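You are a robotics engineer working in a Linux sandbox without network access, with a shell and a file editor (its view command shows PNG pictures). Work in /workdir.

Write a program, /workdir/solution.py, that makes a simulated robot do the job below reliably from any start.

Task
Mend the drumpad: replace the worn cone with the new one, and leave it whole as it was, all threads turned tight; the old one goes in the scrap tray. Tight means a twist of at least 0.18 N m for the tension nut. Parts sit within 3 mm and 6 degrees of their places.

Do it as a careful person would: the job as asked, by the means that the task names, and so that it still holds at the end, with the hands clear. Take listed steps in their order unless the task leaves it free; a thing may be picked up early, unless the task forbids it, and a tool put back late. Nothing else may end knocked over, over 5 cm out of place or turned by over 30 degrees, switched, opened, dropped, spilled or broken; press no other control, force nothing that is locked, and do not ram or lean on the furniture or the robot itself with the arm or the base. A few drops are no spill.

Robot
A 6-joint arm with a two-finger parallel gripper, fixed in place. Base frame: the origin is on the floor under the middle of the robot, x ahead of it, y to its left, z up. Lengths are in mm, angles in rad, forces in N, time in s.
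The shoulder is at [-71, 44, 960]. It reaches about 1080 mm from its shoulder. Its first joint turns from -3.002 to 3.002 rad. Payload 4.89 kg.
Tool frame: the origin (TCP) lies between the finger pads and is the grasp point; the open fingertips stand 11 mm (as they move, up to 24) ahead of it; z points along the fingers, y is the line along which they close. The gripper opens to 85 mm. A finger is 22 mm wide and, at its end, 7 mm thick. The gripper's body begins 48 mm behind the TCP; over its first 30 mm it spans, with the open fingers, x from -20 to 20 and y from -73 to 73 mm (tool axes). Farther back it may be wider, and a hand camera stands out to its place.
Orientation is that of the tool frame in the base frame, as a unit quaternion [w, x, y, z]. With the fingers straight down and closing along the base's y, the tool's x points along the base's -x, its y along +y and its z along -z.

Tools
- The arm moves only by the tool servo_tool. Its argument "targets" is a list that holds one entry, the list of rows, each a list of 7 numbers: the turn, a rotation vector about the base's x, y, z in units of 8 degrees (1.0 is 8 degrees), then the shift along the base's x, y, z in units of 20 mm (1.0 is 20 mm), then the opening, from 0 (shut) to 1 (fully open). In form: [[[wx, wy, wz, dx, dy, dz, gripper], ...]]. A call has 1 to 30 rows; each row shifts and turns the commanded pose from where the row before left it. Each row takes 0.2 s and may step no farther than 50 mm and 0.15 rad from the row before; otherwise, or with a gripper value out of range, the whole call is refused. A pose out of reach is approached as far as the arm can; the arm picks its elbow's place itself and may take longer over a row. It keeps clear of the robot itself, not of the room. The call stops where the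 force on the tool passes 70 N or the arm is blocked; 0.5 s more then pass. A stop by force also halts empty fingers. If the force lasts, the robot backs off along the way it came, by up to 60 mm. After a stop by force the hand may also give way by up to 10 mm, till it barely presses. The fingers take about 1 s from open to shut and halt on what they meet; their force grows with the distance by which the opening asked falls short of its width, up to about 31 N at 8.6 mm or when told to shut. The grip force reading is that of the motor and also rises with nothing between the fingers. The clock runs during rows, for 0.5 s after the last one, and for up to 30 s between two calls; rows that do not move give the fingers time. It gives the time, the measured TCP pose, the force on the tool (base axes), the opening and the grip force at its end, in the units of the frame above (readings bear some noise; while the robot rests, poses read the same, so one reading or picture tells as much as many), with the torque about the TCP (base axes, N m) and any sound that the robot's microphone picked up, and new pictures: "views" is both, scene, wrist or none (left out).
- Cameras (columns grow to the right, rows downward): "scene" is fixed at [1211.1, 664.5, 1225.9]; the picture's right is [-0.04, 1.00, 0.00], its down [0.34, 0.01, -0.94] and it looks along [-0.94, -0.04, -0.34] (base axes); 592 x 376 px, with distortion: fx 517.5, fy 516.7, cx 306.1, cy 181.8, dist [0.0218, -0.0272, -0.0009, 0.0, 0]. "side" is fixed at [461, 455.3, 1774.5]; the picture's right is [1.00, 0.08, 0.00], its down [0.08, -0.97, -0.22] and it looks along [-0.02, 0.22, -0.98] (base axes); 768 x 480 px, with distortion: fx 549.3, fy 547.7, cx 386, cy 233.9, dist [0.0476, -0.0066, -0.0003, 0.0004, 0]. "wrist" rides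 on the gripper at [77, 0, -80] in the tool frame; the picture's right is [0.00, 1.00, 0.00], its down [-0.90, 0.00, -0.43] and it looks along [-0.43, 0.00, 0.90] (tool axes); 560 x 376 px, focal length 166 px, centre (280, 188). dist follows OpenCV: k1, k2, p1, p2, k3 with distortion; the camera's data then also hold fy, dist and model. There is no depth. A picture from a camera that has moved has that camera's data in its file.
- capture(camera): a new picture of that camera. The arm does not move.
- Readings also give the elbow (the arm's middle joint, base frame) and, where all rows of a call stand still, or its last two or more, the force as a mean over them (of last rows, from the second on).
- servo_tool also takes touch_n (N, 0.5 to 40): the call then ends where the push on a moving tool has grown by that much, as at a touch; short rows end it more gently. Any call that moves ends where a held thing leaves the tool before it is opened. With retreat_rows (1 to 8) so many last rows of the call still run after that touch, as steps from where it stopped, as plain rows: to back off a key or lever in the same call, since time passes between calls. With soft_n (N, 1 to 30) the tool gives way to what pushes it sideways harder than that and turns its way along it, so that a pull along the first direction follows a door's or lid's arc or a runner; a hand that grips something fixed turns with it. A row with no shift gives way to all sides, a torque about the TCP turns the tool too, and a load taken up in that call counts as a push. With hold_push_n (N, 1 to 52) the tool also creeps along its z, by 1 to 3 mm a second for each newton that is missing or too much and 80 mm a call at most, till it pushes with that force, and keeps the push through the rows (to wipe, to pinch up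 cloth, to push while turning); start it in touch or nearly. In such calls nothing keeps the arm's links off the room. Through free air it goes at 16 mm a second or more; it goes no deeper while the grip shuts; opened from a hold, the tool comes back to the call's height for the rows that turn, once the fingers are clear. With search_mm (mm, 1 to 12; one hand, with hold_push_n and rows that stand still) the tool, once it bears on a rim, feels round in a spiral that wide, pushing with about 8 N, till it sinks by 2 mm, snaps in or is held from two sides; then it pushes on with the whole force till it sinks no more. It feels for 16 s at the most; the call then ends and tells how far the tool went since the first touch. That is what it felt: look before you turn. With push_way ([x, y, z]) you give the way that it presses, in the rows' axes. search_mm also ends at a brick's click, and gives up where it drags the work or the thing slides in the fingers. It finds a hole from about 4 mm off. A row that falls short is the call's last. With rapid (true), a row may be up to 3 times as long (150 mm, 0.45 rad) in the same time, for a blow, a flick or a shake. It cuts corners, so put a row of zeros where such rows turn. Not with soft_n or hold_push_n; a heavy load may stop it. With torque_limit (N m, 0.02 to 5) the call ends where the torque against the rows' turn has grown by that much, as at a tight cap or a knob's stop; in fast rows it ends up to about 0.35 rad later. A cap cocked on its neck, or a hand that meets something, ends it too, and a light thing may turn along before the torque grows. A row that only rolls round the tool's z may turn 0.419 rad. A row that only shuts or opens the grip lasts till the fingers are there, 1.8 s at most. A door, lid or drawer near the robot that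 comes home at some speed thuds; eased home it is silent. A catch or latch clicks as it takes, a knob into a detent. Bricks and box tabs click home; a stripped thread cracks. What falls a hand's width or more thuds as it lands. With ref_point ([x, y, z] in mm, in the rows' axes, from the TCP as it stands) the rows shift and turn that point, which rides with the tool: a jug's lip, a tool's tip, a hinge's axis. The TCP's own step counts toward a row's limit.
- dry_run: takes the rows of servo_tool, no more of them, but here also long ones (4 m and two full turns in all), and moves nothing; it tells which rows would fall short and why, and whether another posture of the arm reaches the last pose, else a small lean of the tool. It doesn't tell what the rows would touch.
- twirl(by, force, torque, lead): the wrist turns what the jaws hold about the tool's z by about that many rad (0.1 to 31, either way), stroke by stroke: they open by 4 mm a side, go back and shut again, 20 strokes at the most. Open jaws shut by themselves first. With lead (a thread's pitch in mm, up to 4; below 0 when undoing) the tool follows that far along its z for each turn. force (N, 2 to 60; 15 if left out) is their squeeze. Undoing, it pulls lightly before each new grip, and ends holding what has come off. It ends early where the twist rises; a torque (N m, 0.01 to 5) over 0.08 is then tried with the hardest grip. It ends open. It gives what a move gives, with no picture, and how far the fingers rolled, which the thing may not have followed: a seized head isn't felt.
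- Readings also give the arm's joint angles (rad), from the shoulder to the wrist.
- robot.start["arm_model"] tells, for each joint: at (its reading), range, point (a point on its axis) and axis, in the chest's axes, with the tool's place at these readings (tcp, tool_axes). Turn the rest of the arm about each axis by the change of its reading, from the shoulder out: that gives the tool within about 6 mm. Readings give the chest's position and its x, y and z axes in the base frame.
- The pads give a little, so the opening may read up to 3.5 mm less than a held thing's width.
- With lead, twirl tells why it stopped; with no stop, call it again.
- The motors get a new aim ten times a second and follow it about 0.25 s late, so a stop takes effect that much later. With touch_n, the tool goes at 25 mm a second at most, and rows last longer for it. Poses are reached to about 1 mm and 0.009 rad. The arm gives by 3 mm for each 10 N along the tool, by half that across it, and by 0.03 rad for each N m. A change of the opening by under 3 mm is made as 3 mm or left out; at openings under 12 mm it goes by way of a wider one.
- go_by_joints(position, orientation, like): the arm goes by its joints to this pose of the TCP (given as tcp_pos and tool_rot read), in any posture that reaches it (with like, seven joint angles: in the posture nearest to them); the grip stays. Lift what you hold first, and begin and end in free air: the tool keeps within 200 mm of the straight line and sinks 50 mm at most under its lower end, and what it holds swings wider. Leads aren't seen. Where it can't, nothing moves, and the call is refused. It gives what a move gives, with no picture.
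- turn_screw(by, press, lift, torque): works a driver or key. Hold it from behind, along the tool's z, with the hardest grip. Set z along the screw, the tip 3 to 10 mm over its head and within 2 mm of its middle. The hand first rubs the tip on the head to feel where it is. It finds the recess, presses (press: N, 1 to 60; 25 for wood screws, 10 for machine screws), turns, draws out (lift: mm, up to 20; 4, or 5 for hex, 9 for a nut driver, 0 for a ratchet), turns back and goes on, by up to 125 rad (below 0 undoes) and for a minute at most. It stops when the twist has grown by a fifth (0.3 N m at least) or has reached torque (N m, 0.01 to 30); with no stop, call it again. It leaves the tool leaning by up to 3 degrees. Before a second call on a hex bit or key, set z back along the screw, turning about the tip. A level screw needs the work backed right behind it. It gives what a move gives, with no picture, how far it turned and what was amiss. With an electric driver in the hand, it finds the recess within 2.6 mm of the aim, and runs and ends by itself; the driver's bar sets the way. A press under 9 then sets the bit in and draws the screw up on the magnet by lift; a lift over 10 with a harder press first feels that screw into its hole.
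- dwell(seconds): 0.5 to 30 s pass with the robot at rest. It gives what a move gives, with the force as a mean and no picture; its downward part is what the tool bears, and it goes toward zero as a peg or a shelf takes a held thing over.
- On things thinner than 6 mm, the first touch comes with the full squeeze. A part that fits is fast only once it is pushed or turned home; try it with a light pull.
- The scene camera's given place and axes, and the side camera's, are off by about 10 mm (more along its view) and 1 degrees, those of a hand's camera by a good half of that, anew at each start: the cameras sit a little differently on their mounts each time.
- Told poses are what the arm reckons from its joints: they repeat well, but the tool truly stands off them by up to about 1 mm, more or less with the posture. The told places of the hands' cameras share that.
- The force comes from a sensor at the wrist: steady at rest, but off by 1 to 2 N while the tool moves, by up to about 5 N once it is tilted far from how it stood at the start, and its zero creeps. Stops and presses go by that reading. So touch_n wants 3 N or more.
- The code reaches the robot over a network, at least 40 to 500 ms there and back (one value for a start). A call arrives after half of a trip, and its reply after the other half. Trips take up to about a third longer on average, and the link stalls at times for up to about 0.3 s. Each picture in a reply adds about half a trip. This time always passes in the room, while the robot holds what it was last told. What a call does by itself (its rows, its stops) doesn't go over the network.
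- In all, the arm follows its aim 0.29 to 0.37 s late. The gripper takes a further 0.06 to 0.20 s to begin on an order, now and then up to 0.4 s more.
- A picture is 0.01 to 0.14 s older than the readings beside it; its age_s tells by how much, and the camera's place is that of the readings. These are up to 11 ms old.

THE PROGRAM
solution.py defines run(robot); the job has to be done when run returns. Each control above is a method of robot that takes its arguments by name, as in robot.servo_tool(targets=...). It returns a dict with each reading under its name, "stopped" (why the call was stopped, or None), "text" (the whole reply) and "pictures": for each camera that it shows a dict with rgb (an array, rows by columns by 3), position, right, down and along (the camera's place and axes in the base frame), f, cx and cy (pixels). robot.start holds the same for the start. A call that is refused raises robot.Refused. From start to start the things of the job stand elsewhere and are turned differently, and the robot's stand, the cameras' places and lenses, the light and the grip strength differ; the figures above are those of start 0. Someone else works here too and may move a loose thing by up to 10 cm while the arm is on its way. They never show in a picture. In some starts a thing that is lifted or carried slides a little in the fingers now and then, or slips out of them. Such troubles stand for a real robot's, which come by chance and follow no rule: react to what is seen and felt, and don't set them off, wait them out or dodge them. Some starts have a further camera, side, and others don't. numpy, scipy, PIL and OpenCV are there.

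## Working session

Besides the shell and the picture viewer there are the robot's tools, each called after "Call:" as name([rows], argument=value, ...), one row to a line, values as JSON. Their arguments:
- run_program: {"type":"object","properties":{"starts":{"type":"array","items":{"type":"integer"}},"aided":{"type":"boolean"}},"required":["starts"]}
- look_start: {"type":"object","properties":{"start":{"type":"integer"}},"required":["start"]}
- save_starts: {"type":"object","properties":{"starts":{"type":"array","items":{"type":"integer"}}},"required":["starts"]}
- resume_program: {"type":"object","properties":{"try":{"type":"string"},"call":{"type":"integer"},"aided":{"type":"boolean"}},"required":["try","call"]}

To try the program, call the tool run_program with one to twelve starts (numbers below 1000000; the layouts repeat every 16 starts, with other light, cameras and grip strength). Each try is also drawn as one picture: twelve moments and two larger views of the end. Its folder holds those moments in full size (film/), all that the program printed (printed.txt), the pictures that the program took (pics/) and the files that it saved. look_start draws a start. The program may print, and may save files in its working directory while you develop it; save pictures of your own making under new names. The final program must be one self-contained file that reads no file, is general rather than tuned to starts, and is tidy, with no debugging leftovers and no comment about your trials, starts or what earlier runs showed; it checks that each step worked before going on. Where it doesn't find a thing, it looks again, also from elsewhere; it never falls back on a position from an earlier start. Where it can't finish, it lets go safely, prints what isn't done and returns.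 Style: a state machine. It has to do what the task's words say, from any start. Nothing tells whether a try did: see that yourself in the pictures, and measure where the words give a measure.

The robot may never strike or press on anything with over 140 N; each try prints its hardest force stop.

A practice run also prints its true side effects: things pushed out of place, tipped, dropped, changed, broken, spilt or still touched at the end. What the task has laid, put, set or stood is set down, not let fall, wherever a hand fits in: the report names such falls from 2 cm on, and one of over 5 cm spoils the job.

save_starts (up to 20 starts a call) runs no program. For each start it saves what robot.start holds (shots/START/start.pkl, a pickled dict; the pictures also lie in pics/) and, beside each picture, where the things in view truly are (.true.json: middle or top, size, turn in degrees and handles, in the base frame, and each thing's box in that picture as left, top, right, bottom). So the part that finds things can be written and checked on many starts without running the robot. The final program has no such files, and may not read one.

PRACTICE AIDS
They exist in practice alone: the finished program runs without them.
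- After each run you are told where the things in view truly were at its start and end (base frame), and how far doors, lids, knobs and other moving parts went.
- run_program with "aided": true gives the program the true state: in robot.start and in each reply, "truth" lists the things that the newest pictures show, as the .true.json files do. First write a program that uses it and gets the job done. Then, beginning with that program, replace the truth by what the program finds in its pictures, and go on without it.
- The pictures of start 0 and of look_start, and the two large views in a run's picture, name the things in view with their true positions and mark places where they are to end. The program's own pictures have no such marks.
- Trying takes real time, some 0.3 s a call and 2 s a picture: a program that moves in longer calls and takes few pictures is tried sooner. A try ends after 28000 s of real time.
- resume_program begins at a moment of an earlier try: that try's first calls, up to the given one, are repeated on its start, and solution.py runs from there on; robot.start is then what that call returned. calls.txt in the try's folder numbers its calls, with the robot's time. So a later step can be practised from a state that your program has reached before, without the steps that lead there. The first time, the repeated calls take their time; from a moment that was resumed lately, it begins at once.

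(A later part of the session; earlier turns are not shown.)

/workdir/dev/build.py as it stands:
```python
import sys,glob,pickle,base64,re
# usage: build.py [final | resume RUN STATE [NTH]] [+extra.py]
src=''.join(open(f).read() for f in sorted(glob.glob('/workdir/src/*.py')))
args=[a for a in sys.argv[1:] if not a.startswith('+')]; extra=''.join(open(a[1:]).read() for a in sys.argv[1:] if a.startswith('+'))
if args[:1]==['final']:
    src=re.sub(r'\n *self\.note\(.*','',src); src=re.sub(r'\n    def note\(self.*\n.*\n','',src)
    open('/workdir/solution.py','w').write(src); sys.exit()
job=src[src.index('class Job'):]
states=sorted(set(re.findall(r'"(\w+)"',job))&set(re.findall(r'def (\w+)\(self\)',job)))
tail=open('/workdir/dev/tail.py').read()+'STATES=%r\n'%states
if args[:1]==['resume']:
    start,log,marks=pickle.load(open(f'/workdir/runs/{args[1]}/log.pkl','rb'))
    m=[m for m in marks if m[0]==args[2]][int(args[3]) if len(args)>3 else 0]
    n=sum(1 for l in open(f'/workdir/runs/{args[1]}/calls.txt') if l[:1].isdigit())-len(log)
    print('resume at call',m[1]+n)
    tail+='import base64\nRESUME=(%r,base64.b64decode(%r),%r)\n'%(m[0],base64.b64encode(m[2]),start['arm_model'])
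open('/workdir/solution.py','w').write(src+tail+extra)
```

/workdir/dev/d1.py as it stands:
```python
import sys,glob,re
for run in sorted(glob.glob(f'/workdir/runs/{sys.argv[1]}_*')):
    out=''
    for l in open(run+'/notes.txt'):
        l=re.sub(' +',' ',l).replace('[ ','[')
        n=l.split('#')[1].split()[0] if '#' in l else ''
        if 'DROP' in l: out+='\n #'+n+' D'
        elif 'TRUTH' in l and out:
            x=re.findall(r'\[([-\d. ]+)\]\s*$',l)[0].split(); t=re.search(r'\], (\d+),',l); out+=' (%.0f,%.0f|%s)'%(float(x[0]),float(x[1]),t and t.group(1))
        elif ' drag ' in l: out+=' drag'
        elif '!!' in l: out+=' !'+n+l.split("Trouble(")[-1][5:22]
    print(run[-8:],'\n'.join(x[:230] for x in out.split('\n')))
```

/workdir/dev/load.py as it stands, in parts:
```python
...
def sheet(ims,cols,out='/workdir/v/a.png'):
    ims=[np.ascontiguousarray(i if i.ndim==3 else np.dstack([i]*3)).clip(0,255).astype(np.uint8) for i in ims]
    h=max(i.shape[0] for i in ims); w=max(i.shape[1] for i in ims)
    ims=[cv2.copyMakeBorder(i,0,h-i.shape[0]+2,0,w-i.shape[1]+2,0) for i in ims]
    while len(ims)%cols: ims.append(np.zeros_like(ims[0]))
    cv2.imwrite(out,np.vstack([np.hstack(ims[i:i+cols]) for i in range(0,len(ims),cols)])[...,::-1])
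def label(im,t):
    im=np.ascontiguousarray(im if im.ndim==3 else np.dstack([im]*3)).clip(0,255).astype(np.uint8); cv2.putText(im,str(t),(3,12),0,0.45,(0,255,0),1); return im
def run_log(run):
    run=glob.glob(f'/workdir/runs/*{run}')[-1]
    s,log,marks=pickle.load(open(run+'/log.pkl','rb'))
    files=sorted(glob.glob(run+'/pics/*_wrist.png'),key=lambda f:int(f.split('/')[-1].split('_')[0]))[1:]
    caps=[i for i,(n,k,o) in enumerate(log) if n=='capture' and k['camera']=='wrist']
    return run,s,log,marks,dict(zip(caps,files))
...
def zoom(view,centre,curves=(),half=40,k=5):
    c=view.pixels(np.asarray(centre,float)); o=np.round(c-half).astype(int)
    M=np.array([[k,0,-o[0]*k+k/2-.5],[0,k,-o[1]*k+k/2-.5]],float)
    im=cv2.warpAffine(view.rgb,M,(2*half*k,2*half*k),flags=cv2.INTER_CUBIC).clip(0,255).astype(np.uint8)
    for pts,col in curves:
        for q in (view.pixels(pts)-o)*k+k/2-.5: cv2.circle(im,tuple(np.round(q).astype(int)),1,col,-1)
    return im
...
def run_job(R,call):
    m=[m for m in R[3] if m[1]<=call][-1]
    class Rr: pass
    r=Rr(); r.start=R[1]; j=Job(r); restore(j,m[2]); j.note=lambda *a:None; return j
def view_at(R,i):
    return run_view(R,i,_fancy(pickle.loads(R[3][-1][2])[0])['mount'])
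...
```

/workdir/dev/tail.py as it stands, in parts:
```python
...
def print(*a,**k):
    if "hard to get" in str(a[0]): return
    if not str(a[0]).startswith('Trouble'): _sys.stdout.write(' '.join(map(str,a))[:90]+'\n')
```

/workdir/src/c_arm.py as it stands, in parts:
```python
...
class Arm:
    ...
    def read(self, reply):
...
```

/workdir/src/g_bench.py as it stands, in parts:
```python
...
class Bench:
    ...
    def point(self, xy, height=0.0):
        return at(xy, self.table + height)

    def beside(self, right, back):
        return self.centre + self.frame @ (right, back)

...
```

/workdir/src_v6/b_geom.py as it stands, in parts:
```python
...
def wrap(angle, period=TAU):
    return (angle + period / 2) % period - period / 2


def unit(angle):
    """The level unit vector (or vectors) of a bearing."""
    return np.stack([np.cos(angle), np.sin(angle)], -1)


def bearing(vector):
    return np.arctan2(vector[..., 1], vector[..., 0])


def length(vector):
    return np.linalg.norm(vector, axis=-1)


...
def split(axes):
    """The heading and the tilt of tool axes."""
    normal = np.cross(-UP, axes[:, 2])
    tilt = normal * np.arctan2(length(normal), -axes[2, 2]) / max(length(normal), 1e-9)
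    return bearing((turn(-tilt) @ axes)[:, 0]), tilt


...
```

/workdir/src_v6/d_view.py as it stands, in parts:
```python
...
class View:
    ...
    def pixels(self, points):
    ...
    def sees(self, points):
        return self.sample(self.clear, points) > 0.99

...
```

Call:
run_program(starts=[170,171,172,173,179,180,181,182], aided=true)

```text
start 170: the program ran to its end; ended at 1194 s after 490 calls; force stops 0; side effects: pad head is still touched; pad hoop is still touched; picture: runs/030_start170/film.png
truly, at the start (base frame, mm): new cone middle [483.0, 805.0, 758.0], turned 89.0 degrees; mesh head middle [330.0, 823.0, 800.0], turned 45.0 degrees; drum hoop middle [322.0, 831.0, 806.0], turned 45.0 degrees; tension nut middle [259.0, 894.0, 817.0], turned 45.0 degrees; tension nut middle [304.0, 726.0, 817.0], turned 45.0 degrees; tension nut middle [426.0, 849.0, 817.0], turned 45.0 degrees; scrap tray top [266.0, 615.0, 744.0], turned 26.0 degrees
truly, at the end (base frame, mm): new cone middle [329.0, 823.0, 779.0], turned -167.0 degrees; mesh head middle [548.0, 853.0, 790.0], turned 45.0 degrees; drum hoop middle [541.0, 861.0, 795.0], turned 45.0 degrees; tension nut middle [199.0, 753.0, 757.0], turned -42.0 degrees; tension nut middle [359.0, 674.0, 757.0], turned 75.0 degrees; tension nut middle [459.0, 723.0, 757.0], turned 152.0 degrees; worn cone middle [266.0, 614.0, 762.0], turned -41.0 degrees; scrap tray top [266.0, 615.0, 744.0], turned 26.0 degrees; scrap tray middle [266.0, 615.0, 755.0], turned 26.0 degrees; leaflet middle [185.0, 1013.0, 873.0], turned 44.0 degrees
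The worn cone is nowhere to be seen.

start 171: the program ran to its end; ended at 612 s after 267 calls; force stops 0; side effects: pad head is still touched; pad hoop is still touched; picture: runs/030_start171/film.png
truly, at the start (base frame, mm): new cone middle [183.0, 721.0, 758.0], turned -37.0 degrees; mesh head middle [294.0, 717.0, 800.0], turned 45.0 degrees; drum hoop middle [286.0, 725.0, 806.0], turned 45.0 degrees; tension nut middle [223.0, 788.0, 817.0], turned 45.0 degrees; tension nut middle [268.0, 620.0, 817.0], turned 45.0 degrees; tension nut middle [391.0, 743.0, 817.0], turned 45.0 degrees; scrap tray top [182.0, 571.0, 744.0], turned -146.0 degrees; scrap tray middle [182.0, 571.0, 755.0], turned -146.0 degrees; leaflet middle [58.0, 836.0, 873.0], turned 46.0 degrees
truly, at the end (base frame, mm): new cone middle [294.0, 717.0, 779.0], turned -27.0 degrees; mesh head middle [413.0, 867.0, 790.0], turned 105.0 degrees; drum hoop middle [402.0, 865.0, 795.0], turned 105.0 degrees; tension nut middle [124.0, 668.0, 757.0], turned 170.0 degrees; tension nut middle [304.0, 566.0, 757.0], turned 76.0 degrees; tension nut middle [444.0, 707.0, 757.0], turned 135.0 degrees; worn cone middle [183.0, 572.0, 762.0], turned 11.0 degrees; scrap tray top [182.0, 571.0, 744.0], turned -146.0 degrees; scrap tray middle [182.0, 571.0, 755.0], turned -146.0 degrees; leaflet middle [58.0, 836.0, 873.0], turned 46.0 degrees; yellow t-shirt middle [650.0, 1154.0, 766.0], its own corners (two of the hem, then the upper outer ends) [[643.0, 1172.0, 741.0], [626.0, 1107.0, 741.0], [616.0, 1066.0, 745.0], [655.0, 1253.0, 741.0]], the middle of its top edge [569.0, 1073.0, 741.0], 24% lying open

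start 172: the program ran to its end; ended at 1001 s after 468 calls; force stops 0; side effects: pad head is still touched; pad hoop is still touched; picture: runs/030_start172/film.png
truly, at the start (base frame, mm): new cone middle [175.0, 701.0, 758.0], turned 121.0 degrees; mesh head middle [365.0, 788.0, 800.0], turned 45.0 degrees; drum hoop middle [357.0, 796.0, 806.0], turned 45.0 degrees; tension nut middle [294.0, 858.0, 817.0], turned 45.0 degrees; tension nut middle [339.0, 691.0, 817.0], turned 45.0 degrees; tension nut middle [461.0, 814.0, 817.0], turned 45.0 degrees; scrap tray top [296.0, 611.0, 744.0], turned -36.0 degrees; scrap tray middle [296.0, 611.0, 755.0], turned -36.0 degrees
truly, at the end (base frame, mm): new cone middle [365.0, 788.0, 779.0], turned -177.0 degrees; mesh head middle [584.0, 828.0, 789.0], turned 45.0 degrees; drum hoop middle [577.0, 837.0, 795.0], turned 45.0 degrees; tension nut middle [224.0, 808.0, 757.0], turned 138.0 degrees; tension nut middle [245.0, 718.0, 757.0], turned -173.0 degrees; tension nut middle [415.0, 638.0, 757.0], turned 101.0 degrees; worn cone middle [297.0, 611.0, 762.0], turned 49.0 degrees; scrap tray top [296.0, 611.0, 744.0], turned -36.0 degrees; scrap tray middle [296.0, 611.0, 755.0], turned -36.0 degrees; leaflet middle [180.0, 986.0, 873.0], turned 42.0 degrees

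start 173: the program ran to its end; ended at 810 s after 343 calls; force stops 0; side effects: pad head is still touched; pad hoop is still touched; picture: runs/030_start173/film.png
truly, at the start (base frame, mm): new cone middle [428.0, 538.0, 758.0], turned 43.0 degrees; mesh head middle [400.0, 682.0, 800.0], turned 45.0 degrees; drum hoop middle [392.0, 690.0, 806.0], turned 45.0 degrees; tension nut middle [330.0, 752.0, 817.0], turned 45.0 degrees; tension nut middle [374.0, 585.0, 817.0], turned 45.0 degrees; tension nut middle [497.0, 708.0, 817.0], turned 45.0 degrees; scrap tray top [267.0, 567.0, 744.0], turned 63.0 degrees; leaflet middle [185.0, 784.0, 873.0], turned 45.0 degrees; scrap tray middle [267.0, 567.0, 755.0], turned 63.0 degrees
truly, at the end (base frame, mm): new cone middle [400.0, 682.0, 779.0], turned 80.0 degrees; mesh head middle [541.0, 821.0, 789.0], turned 89.0 degrees; drum hoop middle [530.0, 823.0, 795.0], turned 89.0 degrees; tension nut middle [269.0, 673.0, 757.0], turned 114.0 degrees; tension nut middle [397.0, 560.0, 751.0], turned 154.0 degrees; tension nut middle [550.0, 673.0, 757.0], turned 148.0 degrees; worn cone middle [275.0, 580.0, 762.0], turned -14.0 degrees; scrap tray top [267.0, 567.0, 744.0], turned 63.0 degrees; scrap tray middle [267.0, 567.0, 755.0], turned 63.0 degrees; leaflet middle [185.0, 784.0, 873.0], turned 45.0 degrees; yellow t-shirt middle [756.0, 1119.0, 766.0], its own corners (two of the hem, then the upper outer ends) [[749.0, 1137.0, 741.0], [732.0, 1071.0, 741.0], [722.0, 1031.0, 745.0], [761.0, 1217.0, 741.0]], the middle of its top edge [676.0, 1037.0, 741.0], 24% lying open

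start 179: the program ran to its end; ended at 1184 s after 458 calls; force stops 0; side effects: pad head is still touched; pad hoop is still touched; picture: runs/030_start179/film.png
truly, at the start (base frame, mm): new cone middle [182.0, 789.0, 758.0], turned 122.0 degrees; mesh head middle [365.0, 788.0, 800.0], turned 45.0 degrees; drum hoop middle [357.0, 796.0, 806.0], turned 45.0 degrees; tension nut middle [294.0, 858.0, 817.0], turned 45.0 degrees; tension nut middle [339.0, 691.0, 817.0], turned 45.0 degrees; tension nut middle [461.0, 814.0, 817.0], turned 45.0 degrees; scrap tray top [276.0, 625.0, 744.0], turned 171.0 degrees; scrap tray middle [276.0, 625.0, 755.0], turned 171.0 degrees
truly, at the end (base frame, mm): new cone middle [365.0, 788.0, 779.0], turned -57.0 degrees; mesh head middle [585.0, 827.0, 790.0], turned 45.0 degrees; drum hoop middle [578.0, 836.0, 796.0], turned 45.0 degrees; tension nut middle [236.0, 827.0, 757.0], turned 116.0 degrees; tension nut middle [395.0, 639.0, 757.0], turned 88.0 degrees; tension nut middle [505.0, 698.0, 757.0], turned 147.0 degrees; worn cone middle [280.0, 624.0, 762.0], turned 1.0 degrees; scrap tray top [276.0, 625.0, 744.0], turned 171.0 degrees; scrap tray middle [276.0, 625.0, 755.0], turned 171.0 degrees; leaflet middle [137.0, 952.0, 873.0], turned 48.0 degrees

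start 180: the program ran to its end; ended at 860 s after 359 calls; force stops 0; side effects: pad head is still touched; pad hoop is still touched; picture: runs/030_start180/film.png
truly, at the start (base frame, mm): new cone middle [94.0, 673.0, 758.0], turned 68.0 degrees; mesh head middle [329.0, 752.0, 800.0], turned 45.0 degrees; drum hoop middle [321.0, 760.0, 806.0], turned 45.0 degrees; tension nut middle [259.0, 823.0, 817.0], turned 45.0 degrees; tension nut middle [304.0, 656.0, 817.0], turned 45.0 degrees; tension nut middle [426.0, 778.0, 817.0], turned 45.0 degrees; scrap tray top [231.0, 645.0, 744.0], turned 12.0 degrees; scrap tray middle [231.0, 645.0, 755.0], turned 12.0 degrees
truly, at the end (base frame, mm): new cone middle [330.0, 752.0, 779.0], turned -135.0 degrees; mesh head middle [530.0, 842.0, 790.0], turned 89.0 degrees; drum hoop middle [519.0, 844.0, 796.0], turned 89.0 degrees; tension nut middle [190.0, 773.0, 757.0], turned 144.0 degrees; tension nut middle [349.0, 602.0, 757.0], turned 75.0 degrees; tension nut middle [479.0, 723.0, 757.0], turned 134.0 degrees; scrap tray top [231.0, 645.0, 744.0], turned 12.0 degrees; scrap tray middle [231.0, 645.0, 755.0], turned 12.0 degrees; leaflet middle [118.0, 922.0, 873.0], turned 44.0 degrees

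start 181: the program ran to its end; ended at 825 s after 365 calls; force stops 0; side effects: pad head is still touched; pad hoop is still touched; picture: runs/030_start181/film.png
truly, at the start (base frame, mm): new cone middle [105.0, 609.0, 758.0], turned 37.0 degrees; mesh head middle [294.0, 717.0, 800.0], turned 45.0 degrees; drum hoop middle [286.0, 725.0, 806.0], turned 45.0 degrees; tension nut middle [223.0, 788.0, 817.0], turned 45.0 degrees; tension nut middle [268.0, 620.0, 817.0], turned 45.0 degrees; tension nut middle [391.0, 743.0, 817.0], turned 45.0 degrees; scrap tray top [225.0, 548.0, 744.0], turned 139.0 degrees; scrap tray middle [225.0, 548.0, 755.0], turned 139.0 degrees; leaflet middle [96.0, 892.0, 873.0], turned 49.0 degrees
truly, at the end (base frame, mm): new cone middle [294.0, 717.0, 779.0], turned 153.0 degrees; mesh head middle [414.0, 866.0, 790.0], turned 105.0 degrees; drum hoop middle [403.0, 865.0, 795.0], turned 105.0 degrees; tension nut middle [144.0, 708.0, 757.0], turned 150.0 degrees; tension nut middle [175.0, 647.0, 757.0], turned -176.0 degrees; tension nut middle [445.0, 707.0, 757.0], turned 137.0 degrees; worn cone middle [227.0, 547.0, 762.0], turned 163.0 degrees; scrap tray top [225.0, 548.0, 744.0], turned 139.0 degrees; scrap tray middle [225.0, 548.0, 755.0], turned 139.0 degrees; leaflet middle [96.0, 892.0, 873.0], turned 49.0 degrees; yellow t-shirt middle [650.0, 1154.0, 766.0], its own corners (two of the hem, then the upper outer ends) [[643.0, 1172.0, 741.0], [626.0, 1107.0, 741.0], [616.0, 1066.0, 745.0], [655.0, 1252.0, 741.0]], the middle of its top edge [570.0, 1072.0, 741.0], 24% lying open

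start 182: the program ran to its end; ended at 880 s after 391 calls; force stops 0; side effects: pad head is still touched; pad hoop is still touched; picture: runs/030_start182/film.png
truly, at the start (base frame, mm): new cone middle [113.0, 553.0, 758.0], turned 103.0 degrees; mesh head middle [294.0, 717.0, 800.0], turned 45.0 degrees; drum hoop middle [286.0, 725.0, 806.0], turned 45.0 degrees; tension nut middle [223.0, 788.0, 817.0], turned 45.0 degrees; tension nut middle [268.0, 620.0, 817.0], turned 45.0 degrees; tension nut middle [391.0, 743.0, 817.0], turned 45.0 degrees; scrap tray top [263.0, 534.0, 744.0], turned -53.0 degrees; leaflet middle [112.0, 882.0, 873.0], turned 42.0 degrees; scrap tray middle [263.0, 534.0, 755.0], turned -53.0 degrees
truly, at the end (base frame, mm): new cone middle [294.0, 718.0, 779.0], turned -26.0 degrees; mesh head middle [434.0, 857.0, 789.0], turned 89.0 degrees; drum hoop middle [423.0, 859.0, 795.0], turned 89.0 degrees; tension nut middle [154.0, 697.0, 757.0], turned 148.0 degrees; tension nut middle [194.0, 618.0, 757.0], turned 174.0 degrees; tension nut middle [444.0, 707.0, 757.0], turned 136.0 degrees; worn cone middle [275.0, 544.0, 762.0], turned 51.0 degrees; scrap tray top [263.0, 534.0, 744.0], turned -53.0 degrees; scrap tray middle [263.0, 534.0, 755.0], turned -53.0 degrees; leaflet middle [112.0, 882.0, 873.0], turned 42.0 degrees; yellow t-shirt middle [650.0, 1154.0, 766.0], its own corners (two of the hem, then the upper outer ends) [[643.0, 1172.0, 741.0], [626.0, 1107.0, 741.0], [616.0, 1066.0, 745.0], [655.0, 1252.0, 741.0]], the middle of its top edge [570.0, 1072.0, 741.0], 24% lying open
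The worn cone is nowhere to be seen.
```

```bash
cd /workdir; python dev/d1.py 030; grep -n -E 'nut' runs/030_start173/notes.txt | cut -c1-140 | head -30; grep -h -E 'confirm (first|second|third)' runs/030_start173/notes.txt | cut -c1-100
```

```text
start170 
 #214 D (-73,-8|0)
 #297 D (-72,-86|125) (-212,32|90)
 #376 D (-41,33|66) (-201,92|90)
 #450 D (-17,-1|0)
start171 
 #149 D (-13,-14|0)
 #168 D (-100,2|0)
 #204 D (-52,5|0)
 #227 D (-85,49|0)
start172 
 #148 D (-32,-28|36) !166fingers met somet (-32,-29|36) (-233,16|0)
 #224 D (-5,-46|125) !246fingers met somet (-8,-49|125) (2,-167|125)
 #340 D (-37,35|90)
 #392 D (-201,102|126)
start173 
 #145 D (-26,44|90)
 #200 D (-160,16|0)
 #220 D (-25,46|73) (-100,-135|125)
 #299 D (-46,10|0)
start179 
 #145 D (-48,-19|19) (-187,74|125) (-202,74|0)
 #234 D (-41,-8|0)
 #272 D (-20,51|125)
 #338 D (-30,37|90) (-141,105|90)
start180 
 #150 D (-36,-36|125)
 #212 D (-130,-26|0)
 #235 D (-47,9|125)
 #289 D (0,43|90)
start181 
 #149 D (-22,-39|125) (-77,-152|0)
 #209 D (-84,36|90)
 #277 D (-53,-1|90)
 #328 D (-107,53|0)
start182 
 #162 D (-67,-23|0)
 #243 D (-136,-110|0)
 #265 D (-39,24|12)
 #290 D (-26,40|125) !306fingers met somet (-29,38|90)
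1:   0 #0 > find_drum first nut
2:   7 #4 > measure_drum first nut
7:  36 #20 > undo_nut first nut
8:  36 #20 stroke first nut 0.0 -2.85 2.85
9: 117 #44 > put_aside first nut
10: 117 #44 aside first nut [-98.998  84.849] 0.0 -0.004
12: 127 #48 down first nut True [0.317 0.335 0.1  ] 25.4
13: 130 #51 confirm first nut 1 [-1.  1.  0.] 0.466
14: 130 #51 > undo_nut second nut
15: 130 #51 stroke second nut 0.0 -2.85 2.85
16: 206 #73 > put_aside second nut
17: 206 #73 aside second nut [-148.489  -91.93 ] 0.0 -0.006
19: 218 #80 down second nut True [0.014 0.108 0.2  ] 25.4
20: 220 #83 confirm second nut 1 [-0.5  0.   0. ] 0.405
21: 220 #83 > undo_nut third nut
22: 220 #83 stroke third nut 0.0 -2.85 2.85
23: 301 #107 > put_aside third nut
24: 301 #107 aside third nut [  98.999 -113.133] 0.0 -0.005
26: 312 #114 down third nut True [ 0.261  1.204 -0.3  ] 25.4
27: 316 #117 confirm third nut 1 [-0.5  1.5  0. ] 0.529
31: 325 #121 confirm first nut 2 [-0.75   0.375  0.   ] 0.428
32: 325 #121 confirm second nut 2 [-0.375  1.125  0.   ] 0.344
33: 325 #121 confirm third nut 2 [-0.375  0.375  0.   ] 0.339
 130 #51 confirm first nut 1 [-1.  1.  0.] 0.466
 220 #83 confirm second nut 1 [-0.5  0.   0. ] 0.405
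 316 #117 confirm third nut 1 [-0.5  1.5  0. ] 0.529
 325 #121 confirm first nut 2 [-0.75   0.375  0.   ] 0.428
 325 #121 confirm second nut 2 [-0.375  1.125  0.   ] 0.344
 325 #121 confirm third nut 2 [-0.375  0.375  0.   ] 0.339
```

```bash
cd /workdir; cp -r src src_v7; cat dev/x_drop2.py; python dev/build.py +dev/x_drop2.py
```

```text
def HOOK(job):
    global POOR_GRIP
    POOR_GRIP=-25.
    rng=np.random.default_rng(int(abs(job.arm.place.sum())*100)+11)
    arm=job.arm; left={"second nut":6}
    job.errands=[("first nut","put_aside"),("second nut","put_aside")]
    def truth(name):
        for n,k,o in job.robot.log[::-1]:
            if n=='capture': return [(t['centre'],t['tilt'],t['yaw']) for t in o['truth'] if t['name']==name and (t['centre'][2]<836 or name!='tension nut')]
    f0=job.found
    def found(t):
        u=truth(t.name if 'nut' not in t.name else 'tension nut') or [None]
        if u[0] is not None: u=sorted(u,key=lambda x:length(np.array(x[0])-t.middle))
        job.note('   TRUTH',str(u[0]),(t.middle[:2]-job.bench.centre)@job.bench.frame); return f0(t)
    job.found=found
    p0=job.put_aside
    def put_aside():
        b=job.bench
        if not left.get(job.held.name): return p0()
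        left[job.held.name]-=1
        for k in range(3000):
            xy=b.centre+(rng.uniform(98,125)+10*(job.held.name=='new cone'))*unit(rng.uniform(0,TAU))
            ax=leaning(arm.heading_for(xy,rng.uniform(-2.6,2.6)),lean_of(arm.axes)-(rng.uniform(0.3,0.6) if job.held.tilt<0.3 and lean_of(arm.axes)>-0.2 else 0))
            p=b.point(xy,rng.uniform(60,115))-ax@job.grasp[0]
            if b.inset(xy)>70 and arm.reaches(p,ax,60) and job.clear(p,ax) and (job.held.name!='new cone' or b.gaps(b.point(xy)[None])[0]>19): break
        job.travel(p,ax)
        job.note('DROP',job.held.name,(xy-b.centre)@b.frame,p[2]-b.table); arm.grip(56.)
        return "recover"
    job.put_aside=put_aside
    c0=job.choose
    def choose():
        if not job.errands and not job.missing: return "withdraw"
        return c0()
    job.choose=choose
```

Call:
run_program(starts=[166,183,184,185,186,187], aided=true)

```text
start 166: the program ran to its end; ended at 12981 s after 5544 calls; force stops 0; side effects: none; picture: runs/031_start166/film.png
truly, at the start (base frame, mm): new cone middle [113.0, 553.0, 758.0], turned 103.0 degrees; mesh head middle [294.0, 717.0, 800.0], turned 45.0 degrees; drum hoop middle [286.0, 725.0, 806.0], turned 45.0 degrees; tension nut middle [223.0, 788.0, 817.0], turned 45.0 degrees; tension nut middle [268.0, 620.0, 817.0], turned 45.0 degrees; tension nut middle [391.0, 743.0, 817.0], turned 45.0 degrees; scrap tray top [263.0, 534.0, 744.0], turned -53.0 degrees
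truly, at the end (base frame, mm): new cone middle [113.0, 553.0, 758.0], turned 103.0 degrees; mesh head middle [294.0, 717.0, 800.0], turned 45.0 degrees; drum hoop middle [286.0, 726.0, 806.0], turned 45.0 degrees; tension nut middle [154.0, 696.0, 757.0], turned 148.0 degrees; tension nut middle [348.0, 791.0, 751.0], turned 43.0 degrees; tension nut middle [391.0, 743.0, 817.0], turned 45.0 degrees; scrap tray top [263.0, 534.0, 744.0], turned -53.0 degrees; scrap tray middle [263.0, 534.0, 755.0], turned -53.0 degrees; leaflet middle [111.0, 883.0, 873.0], turned 42.0 degrees
The second nut is nowhere to be seen.
The second nut is nowhere to be seen.
The second nut is nowhere to be seen.
The second nut is nowhere to be seen.
The second nut is nowhere to be seen.
The second nut is nowhere to be seen.
The second nut is nowhere to be seen.
The second nut is nowhere to be seen.
The second nut is nowhere to be seen.
The second nut is nowhere to be seen.
The second nut is nowhere to be seen.
The second nut is nowhere to be seen.
The second nut is nowhere to be seen.
The second nut is nowhere to be seen.
The second nut is nowhere to be seen.
The second nut is nowhere to be seen.
The second nut is nowhere to be seen.
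The second nut is nowhere to be seen.
The second nut is nowhere to be seen.
Not done: second nut: put aside

start 183: the program ran to its end; ended at 8345 s after 4227 calls; force stops 0; side effects: none; picture: runs/031_start183/film.png
truly, at the start (base frame, mm): new cone middle [242.0, 654.0, 758.0], turned 168.0 degrees; mesh head middle [365.0, 788.0, 800.0], turned 45.0 degrees; drum hoop middle [357.0, 796.0, 806.0], turned 45.0 degrees; tension nut middle [294.0, 858.0, 817.0], turned 45.0 degrees; tension nut middle [339.0, 691.0, 817.0], turned 45.0 degrees; tension nut middle [461.0, 814.0, 817.0], turned 45.0 degrees; scrap tray top [372.0, 638.0, 744.0], turned -51.0 degrees
truly, at the end (base frame, mm): new cone middle [242.0, 654.0, 758.0], turned 168.0 degrees; mesh head middle [365.0, 788.0, 800.0], turned 45.0 degrees; drum hoop middle [357.0, 796.0, 806.0], turned 45.0 degrees; tension nut middle [235.0, 728.0, 757.0], turned 171.0 degrees; tension nut middle [462.0, 832.0, 751.0], turned -111.0 degrees; tension nut middle [461.0, 814.0, 817.0], turned 45.0 degrees; scrap tray top [373.0, 637.0, 744.0], turned -51.0 degrees; leaflet middle [183.0, 932.0, 873.0], turned 46.0 degrees; scrap tray middle [373.0, 637.0, 755.0], turned -51.0 degrees
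The second nut is nowhere to be seen.
The second nut is nowhere to be seen.
The second nut is nowhere to be seen.
The second nut is nowhere to be seen.
The second nut is nowhere to be seen.
The second nut is nowhere to be seen.
The second nut is nowhere to be seen.
The second nut is nowhere to be seen.
The second nut is nowhere to be seen.
The second nut is nowhere to be seen.
Not done: second nut: put aside

start 184: the program ran to its end; ended at 8775 s after 4420 calls; force stops 0; side effects: pad nut2 on the floor; picture: runs/031_start184/film.png
truly, at the start (base frame, mm): new cone middle [296.0, 629.0, 758.0], turned 159.0 degrees; mesh head middle [435.0, 646.0, 800.0], turned 45.0 degrees; drum hoop middle [427.0, 654.0, 806.0], turned 45.0 degrees; tension nut middle [365.0, 717.0, 817.0], turned 45.0 degrees; tension nut middle [410.0, 550.0, 817.0], turned 45.0 degrees; tension nut middle [532.0, 672.0, 817.0], turned 45.0 degrees; scrap tray top [404.0, 473.0, 744.0], turned -104.0 degrees
truly, at the end (base frame, mm): new cone middle [261.0, 609.0, 758.0], turned -170.0 degrees; mesh head middle [435.0, 646.0, 800.0], turned 45.0 degrees; drum hoop middle [427.0, 654.0, 806.0], turned 45.0 degrees; tension nut middle [455.0, 787.0, 757.0], turned 51.0 degrees; tension nut middle [758.0, 615.0, 11.0], turned -95.0 degrees; tension nut middle [532.0, 672.0, 817.0], turned 45.0 degrees; scrap tray top [405.0, 473.0, 744.0], turned -104.0 degrees; leaflet middle [220.0, 801.0, 873.0], turned 43.0 degrees; scrap tray middle [405.0, 473.0, 755.0], turned -104.0 degrees
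The second nut is nowhere to be seen.
The second nut is nowhere to be seen.
The second nut is nowhere to be seen.
The second nut is nowhere to be seen.
The second nut is nowhere to be seen.
The second nut is nowhere to be seen.
The second nut is nowhere to be seen.
The second nut is nowhere to be seen.
The second nut is nowhere to be seen.
The second nut is nowhere to be seen.
The second nut is nowhere to be seen.
The second nut is nowhere to be seen.
The second nut is nowhere to be seen.
Not done: second nut: put aside

start 185: the program ran to its end; ended at 1288 s after 491 calls; force stops 0; side effects: none; picture: runs/031_start185/film.png
truly, at the start (base frame, mm): new cone middle [245.0, 582.0, 758.0], turned -89.0 degrees; mesh head middle [436.0, 717.0, 800.0], turned 45.0 degrees; drum hoop middle [428.0, 725.0, 806.0], turned 45.0 degrees; tension nut middle [365.0, 788.0, 817.0], turned 45.0 degrees; tension nut middle [410.0, 620.0, 817.0], turned 45.0 degrees; tension nut middle [532.0, 743.0, 817.0], turned 45.0 degrees; scrap tray top [374.0, 481.0, 744.0], turned 40.0 degrees; scrap tray middle [374.0, 481.0, 755.0], turned 40.0 degrees
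truly, at the end (base frame, mm): new cone middle [245.0, 582.0, 758.0], turned -89.0 degrees; mesh head middle [435.0, 718.0, 800.0], turned 44.0 degrees; drum hoop middle [428.0, 725.0, 806.0], turned 45.0 degrees; tension nut middle [296.0, 648.0, 757.0], turned -124.0 degrees; tension nut middle [337.0, 718.0, 753.0], turned -134.0 degrees; tension nut middle [532.0, 743.0, 817.0], turned 45.0 degrees; scrap tray top [374.0, 481.0, 744.0], turned 40.0 degrees; scrap tray middle [374.0, 481.0, 755.0], turned 40.0 degrees; leaflet middle [199.0, 861.0, 873.0], turned 40.0 degrees
The drumpad is mended.

start 186: the program ran to its end; ended at 6431 s after 3351 calls; force stops 0; side effects: none; picture: runs/031_start186/film.png
truly, at the start (base frame, mm): new cone middle [483.0, 805.0, 758.0], turned 89.0 degrees; mesh head middle [329.0, 823.0, 800.0], turned 45.0 degrees; drum hoop middle [321.0, 831.0, 806.0], turned 45.0 degrees; tension nut middle [259.0, 894.0, 817.0], turned 45.0 degrees; tension nut middle [303.0, 727.0, 817.0], turned 45.0 degrees; tension nut middle [426.0, 849.0, 817.0], turned 45.0 degrees; scrap tray top [266.0, 615.0, 744.0], turned 26.0 degrees
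truly, at the end (base frame, mm): new cone middle [499.0, 810.0, 758.0], turned 93.0 degrees; mesh head middle [329.0, 823.0, 800.0], turned 45.0 degrees; drum hoop middle [321.0, 831.0, 806.0], turned 45.0 degrees; tension nut middle [200.0, 762.0, 757.0], turned 153.0 degrees; tension nut middle [396.0, 895.0, 751.0], turned 62.0 degrees; tension nut middle [426.0, 849.0, 817.0], turned 45.0 degrees; scrap tray top [266.0, 615.0, 744.0], turned 26.0 degrees; scrap tray middle [266.0, 615.0, 755.0], turned 26.0 degrees; leaflet middle [184.0, 1013.0, 873.0], turned 44.0 degrees
The second nut is nowhere to be seen.
The second nut is nowhere to be seen.
The second nut is nowhere to be seen.
The second nut is nowhere to be seen.
The second nut is nowhere to be seen.
Not done: second nut: put aside

start 187: the program ran to its end; ended at 16360 s after 8244 calls; force stops 0; side effects: none; picture: runs/031_start187/film.png
truly, at the start (base frame, mm): new cone middle [183.0, 721.0, 758.0], turned -37.0 degrees; mesh head middle [294.0, 717.0, 800.0], turned 45.0 degrees; drum hoop middle [286.0, 725.0, 806.0], turned 45.0 degrees; tension nut middle [223.0, 788.0, 817.0], turned 45.0 degrees; tension nut middle [268.0, 620.0, 817.0], turned 45.0 degrees; tension nut middle [391.0, 743.0, 817.0], turned 45.0 degrees; scrap tray top [182.0, 571.0, 744.0], turned -146.0 degrees
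truly, at the end (base frame, mm): new cone middle [185.0, 737.0, 758.0], turned -38.0 degrees; mesh head middle [294.0, 717.0, 800.0], turned 45.0 degrees; drum hoop middle [286.0, 725.0, 806.0], turned 45.0 degrees; tension nut middle [314.0, 857.0, 757.0], turned 172.0 degrees; tension nut middle [261.0, 632.0, 751.0], turned 71.0 degrees; tension nut middle [391.0, 743.0, 817.0], turned 45.0 degrees; scrap tray top [182.0, 571.0, 744.0], turned -146.0 degrees; leaflet middle [58.0, 836.0, 873.0], turned 46.0 degrees; scrap tray middle [182.0, 571.0, 755.0], turned -146.0 degrees
The second nut is nowhere to be seen.
The second nut is nowhere to be seen.
The second nut is nowhere to be seen.
The second nut is nowhere to be seen.
The second nut is nowhere to be seen.
The second nut is nowhere to be seen.
The second nut is nowhere to be seen.
The second nut is nowhere to be seen.
The second nut is nowhere to be seen.
The second nut is nowhere to be seen.
The second nut is nowhere to be seen.
The second nut is nowhere to be seen.
The second nut is nowhere to be seen.
The second nut is nowhere to be seen.
The second nut is nowhere to be seen.
The second nut is nowhere to be seen.
The second nut is nowhere to be seen.
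The second nut is nowhere to be seen.
The second nut is nowhere to be seen.
The second nut is nowhere to be seen.
The second nut is nowhere to be seen.
The second nut is nowhere to be seen.
The second nut is nowhere to be seen.
The second nut is nowhere to be seen.
The second nut is nowhere to be seen.
The second nut is nowhere to be seen.
The second nut is nowhere to be seen.
The second nut is nowhere to be seen.
The second nut is nowhere to be seen.
The second nut is nowhere to be seen.
The second nut is nowhere to be seen.
The second nut is nowhere to be seen.
The second nut is nowhere to be seen.
The second nut is nowhere to be seen.
The second nut is nowhere to be seen.
The second nut is nowhere to be seen.
Not done: second nut: put aside; second nut: start nut
```

```bash
cd /workdir; python dev/d1.py 031 | cut -c1-200; for s in 166 183 186 187; do echo == $s; grep -c ' close ' runs/031_start$s/notes.txt; grep -c 'TRUTH' runs/031_start$s/notes.txt;  grep -c ' drag ' runs/031_start$s/notes.txt; grep '!!' runs/031_start$s/notes.txt | sed 's/.*!! //' | cut -c1-70 | sort | uniq -c; done; du -sh runs; df -h . | tail -1
```

```text
start166 
 #80 D (-139,76|76) !108ve ended early: s (-141,83|76)
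 #126 D (-93,137|90) drag (-81,130|90)
 #164 D (89,13|76) !286hand has no room  (-11,130|0) (90,14|76) !780hand has no room  (-21,-91|0) !935hand has no room  (-5,-99|0) (90,14|76) !1348hand has no room  (-8,130|0) (90,13|76) !1838hand has
start183 
 #72 D (70,-132|77)
 #126 D (-95,85|76)
 #147 D (-95,-115|77)
 #173 D (67,-114|76)
 #197 D (100,-38|77) !317hand has no room  (-213,111|0) (100,-38|77) !816hand has no room  (-216,111|0) !1022grip on the secon (100,-38|77) !1204hand has no room  (-22,-91|0) !1354grip on the secon (-
start184 
 #87 D (-57,-88|76) drag (-61,-92|77) drag (-61,-92|77) drag (-61,-92|77) drag (-61,-92|77) drag (-61,-92|77) drag (-61,-92|77) drag (-61,-92|77) drag (-61,-92|77) drag (-61,-92|77) drag (-61,-92|77) 
 #294 D (-50,-178|76)
 #320 D (10,-153|180) !383grip on the secon (99,-148|180)
 #453 D (-98,137|76)
 #473 D (-148,97|180) !592grip on the secon (-145,-23|180) (-150,97|0)
 #629 D (-241,143|0) !705grip on the secon (-240,144|0) (-238,144|0) !984grip on the secon (-237,145|0) (-238,144|0) !1266grip on the secon (-238,150|0) !1641grip on the secon (-239,151|0) !1851grip o
start185 
 #80 D (-108,-69|76)
 #212 D (-104,-1|76)
 #279 D (-92,121|76)
 #307 D (-37,-168|76)
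 #329 D (64,128|76) drag (69,117|90)
 #365 D (-89,152|76) drag (-78,148|77) drag (-69,141|76) drag (-61,133|76) drag (-55,123|77) drag (-63,131|76)
start186 
 #102 D (79,-99|76) drag (84,-100|77) drag (88,-101|76) drag (77,-100|76) drag (89,-102|76) drag (78,-100|76) drag (207,121|0) !400hand has no room  (89,-102|76) (107,-127|0) drag (78,-101|76) drag (8
 #731 D (207,121|0) !745hand has no room  (-122,-17|180)
 #819 D (-17,114|180) !842grip on the secon (-73,97|180)
 #864 D (-98,71|180)
 #884 D (206,121|76) !898hand has no room  (96,3|76) !1031hand has no room  (206,121|76) !1281hand has no room  (96,4|76) !1419hand has no room  (207,121|76) !1672hand has no room  (96,4|76) !1806hand
start187 
 #71 D (-62,93|76) drag (-240,132|76) !694grip on the secon (-62,94|76) (-21,-91|76) !1202hand has no room  (-10,-96|76) (-63,91|0) !1579fingers met somet (-260,131|76) (-271,131|76) !1957grip on the 
== 166
634
26
1
      1 put_aside Trouble('a move ended early: stopped in row 4: the held thin
      1 take_piece Trouble('the grip on the second nut reads 0.0 mm')
     15 take_piece Trouble('the hand has no room at the second nut')
== 183
486
26
3
      3 roll_piece Trouble("the fingers don't feel the second nut")
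      6 take_piece Trouble('the grip on the second nut reads 0.0 mm')
      8 take_piece Trouble('the hand has no room at the second nut')
== 186
348
35
12
      1 take_piece Trouble('the grip on the second nut reads 0.0 mm')
      1 take_piece Trouble('the grip on the second nut reads 20.0 mm')
     15 take_piece Trouble('the hand has no room at the second nut')
== 187
955
32
4
      3 roll_piece Trouble("the fingers don't feel the second nut")
      1 take_piece Trouble('the fingers met something on their way down')
      6 take_piece Trouble('the grip on the second nut reads 0.0 mm')
      7 take_piece Trouble('the hand has no room at the second nut')
11G	runs
/dev/vda        252G   13G   69G  16% /
```

```bash
cd /workdir; rm -rf runs/031_start{166,183,184,186,187}/pics/*_{scene,side}.png; cat > dev/v3.py <<'E'
exec(open('/workdir/dev/load.py').read())
ims=[]
for run,n,name in (('031_start166',286,(89,13)),('031_start183',317,(100,-38)),('031_start186',1031,(96,3)),('031_start187',694,(-62,93))):
    R=run_log(run); b=run_job(R,n).bench; c=b.point(b.beside(*name),12)
    L=[l for l in open(R[0]+'/notes.txt') if 'TRUTH' in l and length(np.array(l.split('[')[-1].strip(' ]\n').split(),float)-name)<5]
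    n=int(L[0].split('#')[1].split()[0]); print(L[0].strip())
    for i in [i for i in sorted(R[4]) if i<n][-3:]: ims.append(label(zoom(view_at(R,i),c,half=45,k=3),'%s %d'%(run[-3:],i)))
sheet(ims,6)
im=cv2.imread('/workdir/start0/pics/000_scene.png'); print(im.shape)
E
python dev/v3.py; ls runs/031_start166/film | head -20
```

```text
760 #286    TRUTH ([348.0, 791.0, 751.0], 76, 43.0) [89.342 13.401]
729 #317    TRUTH ([462.0, 832.0, 751.0], 77, -111.0) [100.097 -38.138]
2162 #1027    TRUTH ([396.0, 895.0, 751.0], 76, 62.0) [96.064  3.156]
858 #402    TRUTH ([261.0, 632.0, 751.0], 76, 71.0) [-62.082  93.198]
(376, 592, 3)
00_0s.png
01_219s.png
02_543s.png
03_1269s.png
04_2390s.png
05_3274s.png
06_4464s.png
07_5483s.png
08_7474s.png
09_10183s.png
10_11285s.png
11_12981s.png
```

View /workdir/v/a.png

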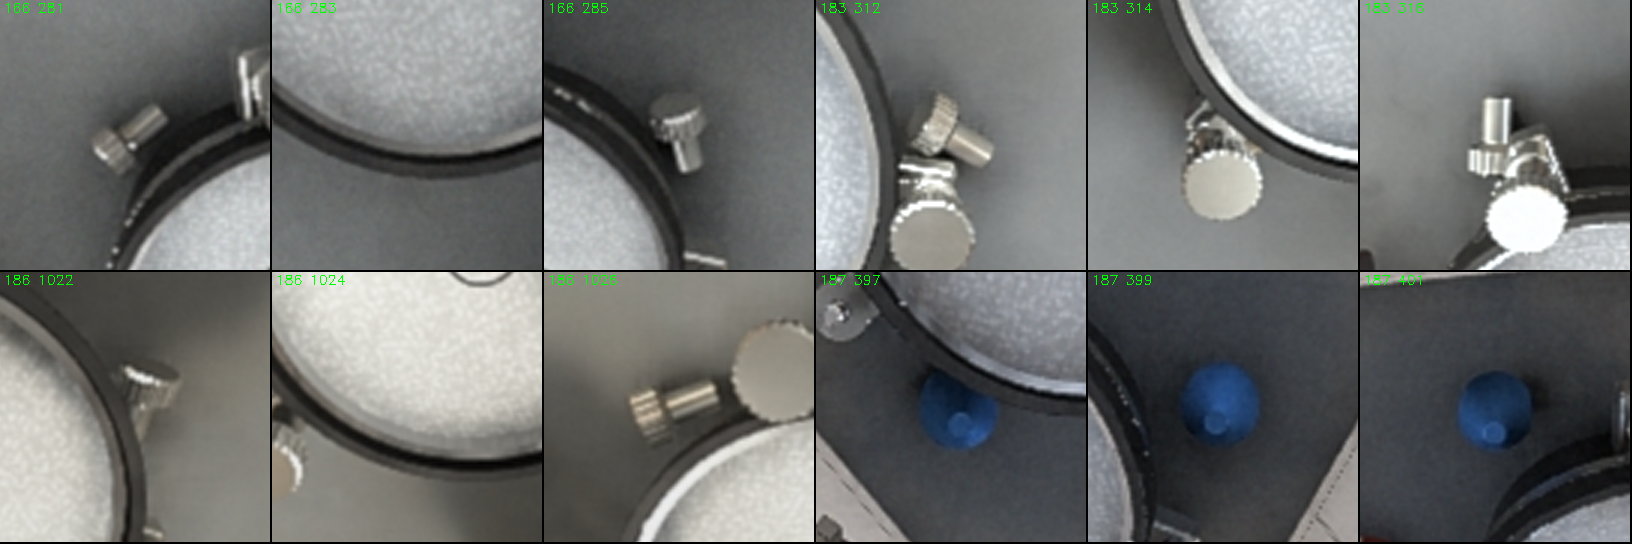

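```bash
cd /workdir; cat > dev/v4.py <<'E'
exec(open('/workdir/dev/load.py').read())
ims=[]
for run in ('030_start170','030_start171','030_start172'):
    R=run_log(run); j=run_job(R,200); b=j.bench; k=0
    for i in sorted(R[4]):
        v=view_at(R,i)
        for name,xy in b.studs.items():
            d=v.place[:2]-b.centre; side=abs(wrap(bearing(v.place[:2]-xy)-bearing(xy-b.centre)))
            c=b.point(xy,35); px=v.pixels(c); r=length(v.place-c)
            if 0.7<side<1.7 and r<210 and length(v.place[:2]-xy)>115 and 40<px[0]<520 and 40<px[1]<330 and k<4 and i>130 and v.sees(c[None,None]).all():
                k+=1; w=unit(bearing(xy-b.centre))
                pts=np.array([b.point(b.centre+w*rr,h) for rr in (76,100) for h in range(0,80,10)])
                ims.append(label(zoom(v,c,[(pts,(255,0,0))],half=50,k=4),'%s %d'%(run[-3:],i)))
sheet(ims[:8],4)
E
python dev/v4.py
```

```text
(no output)
```

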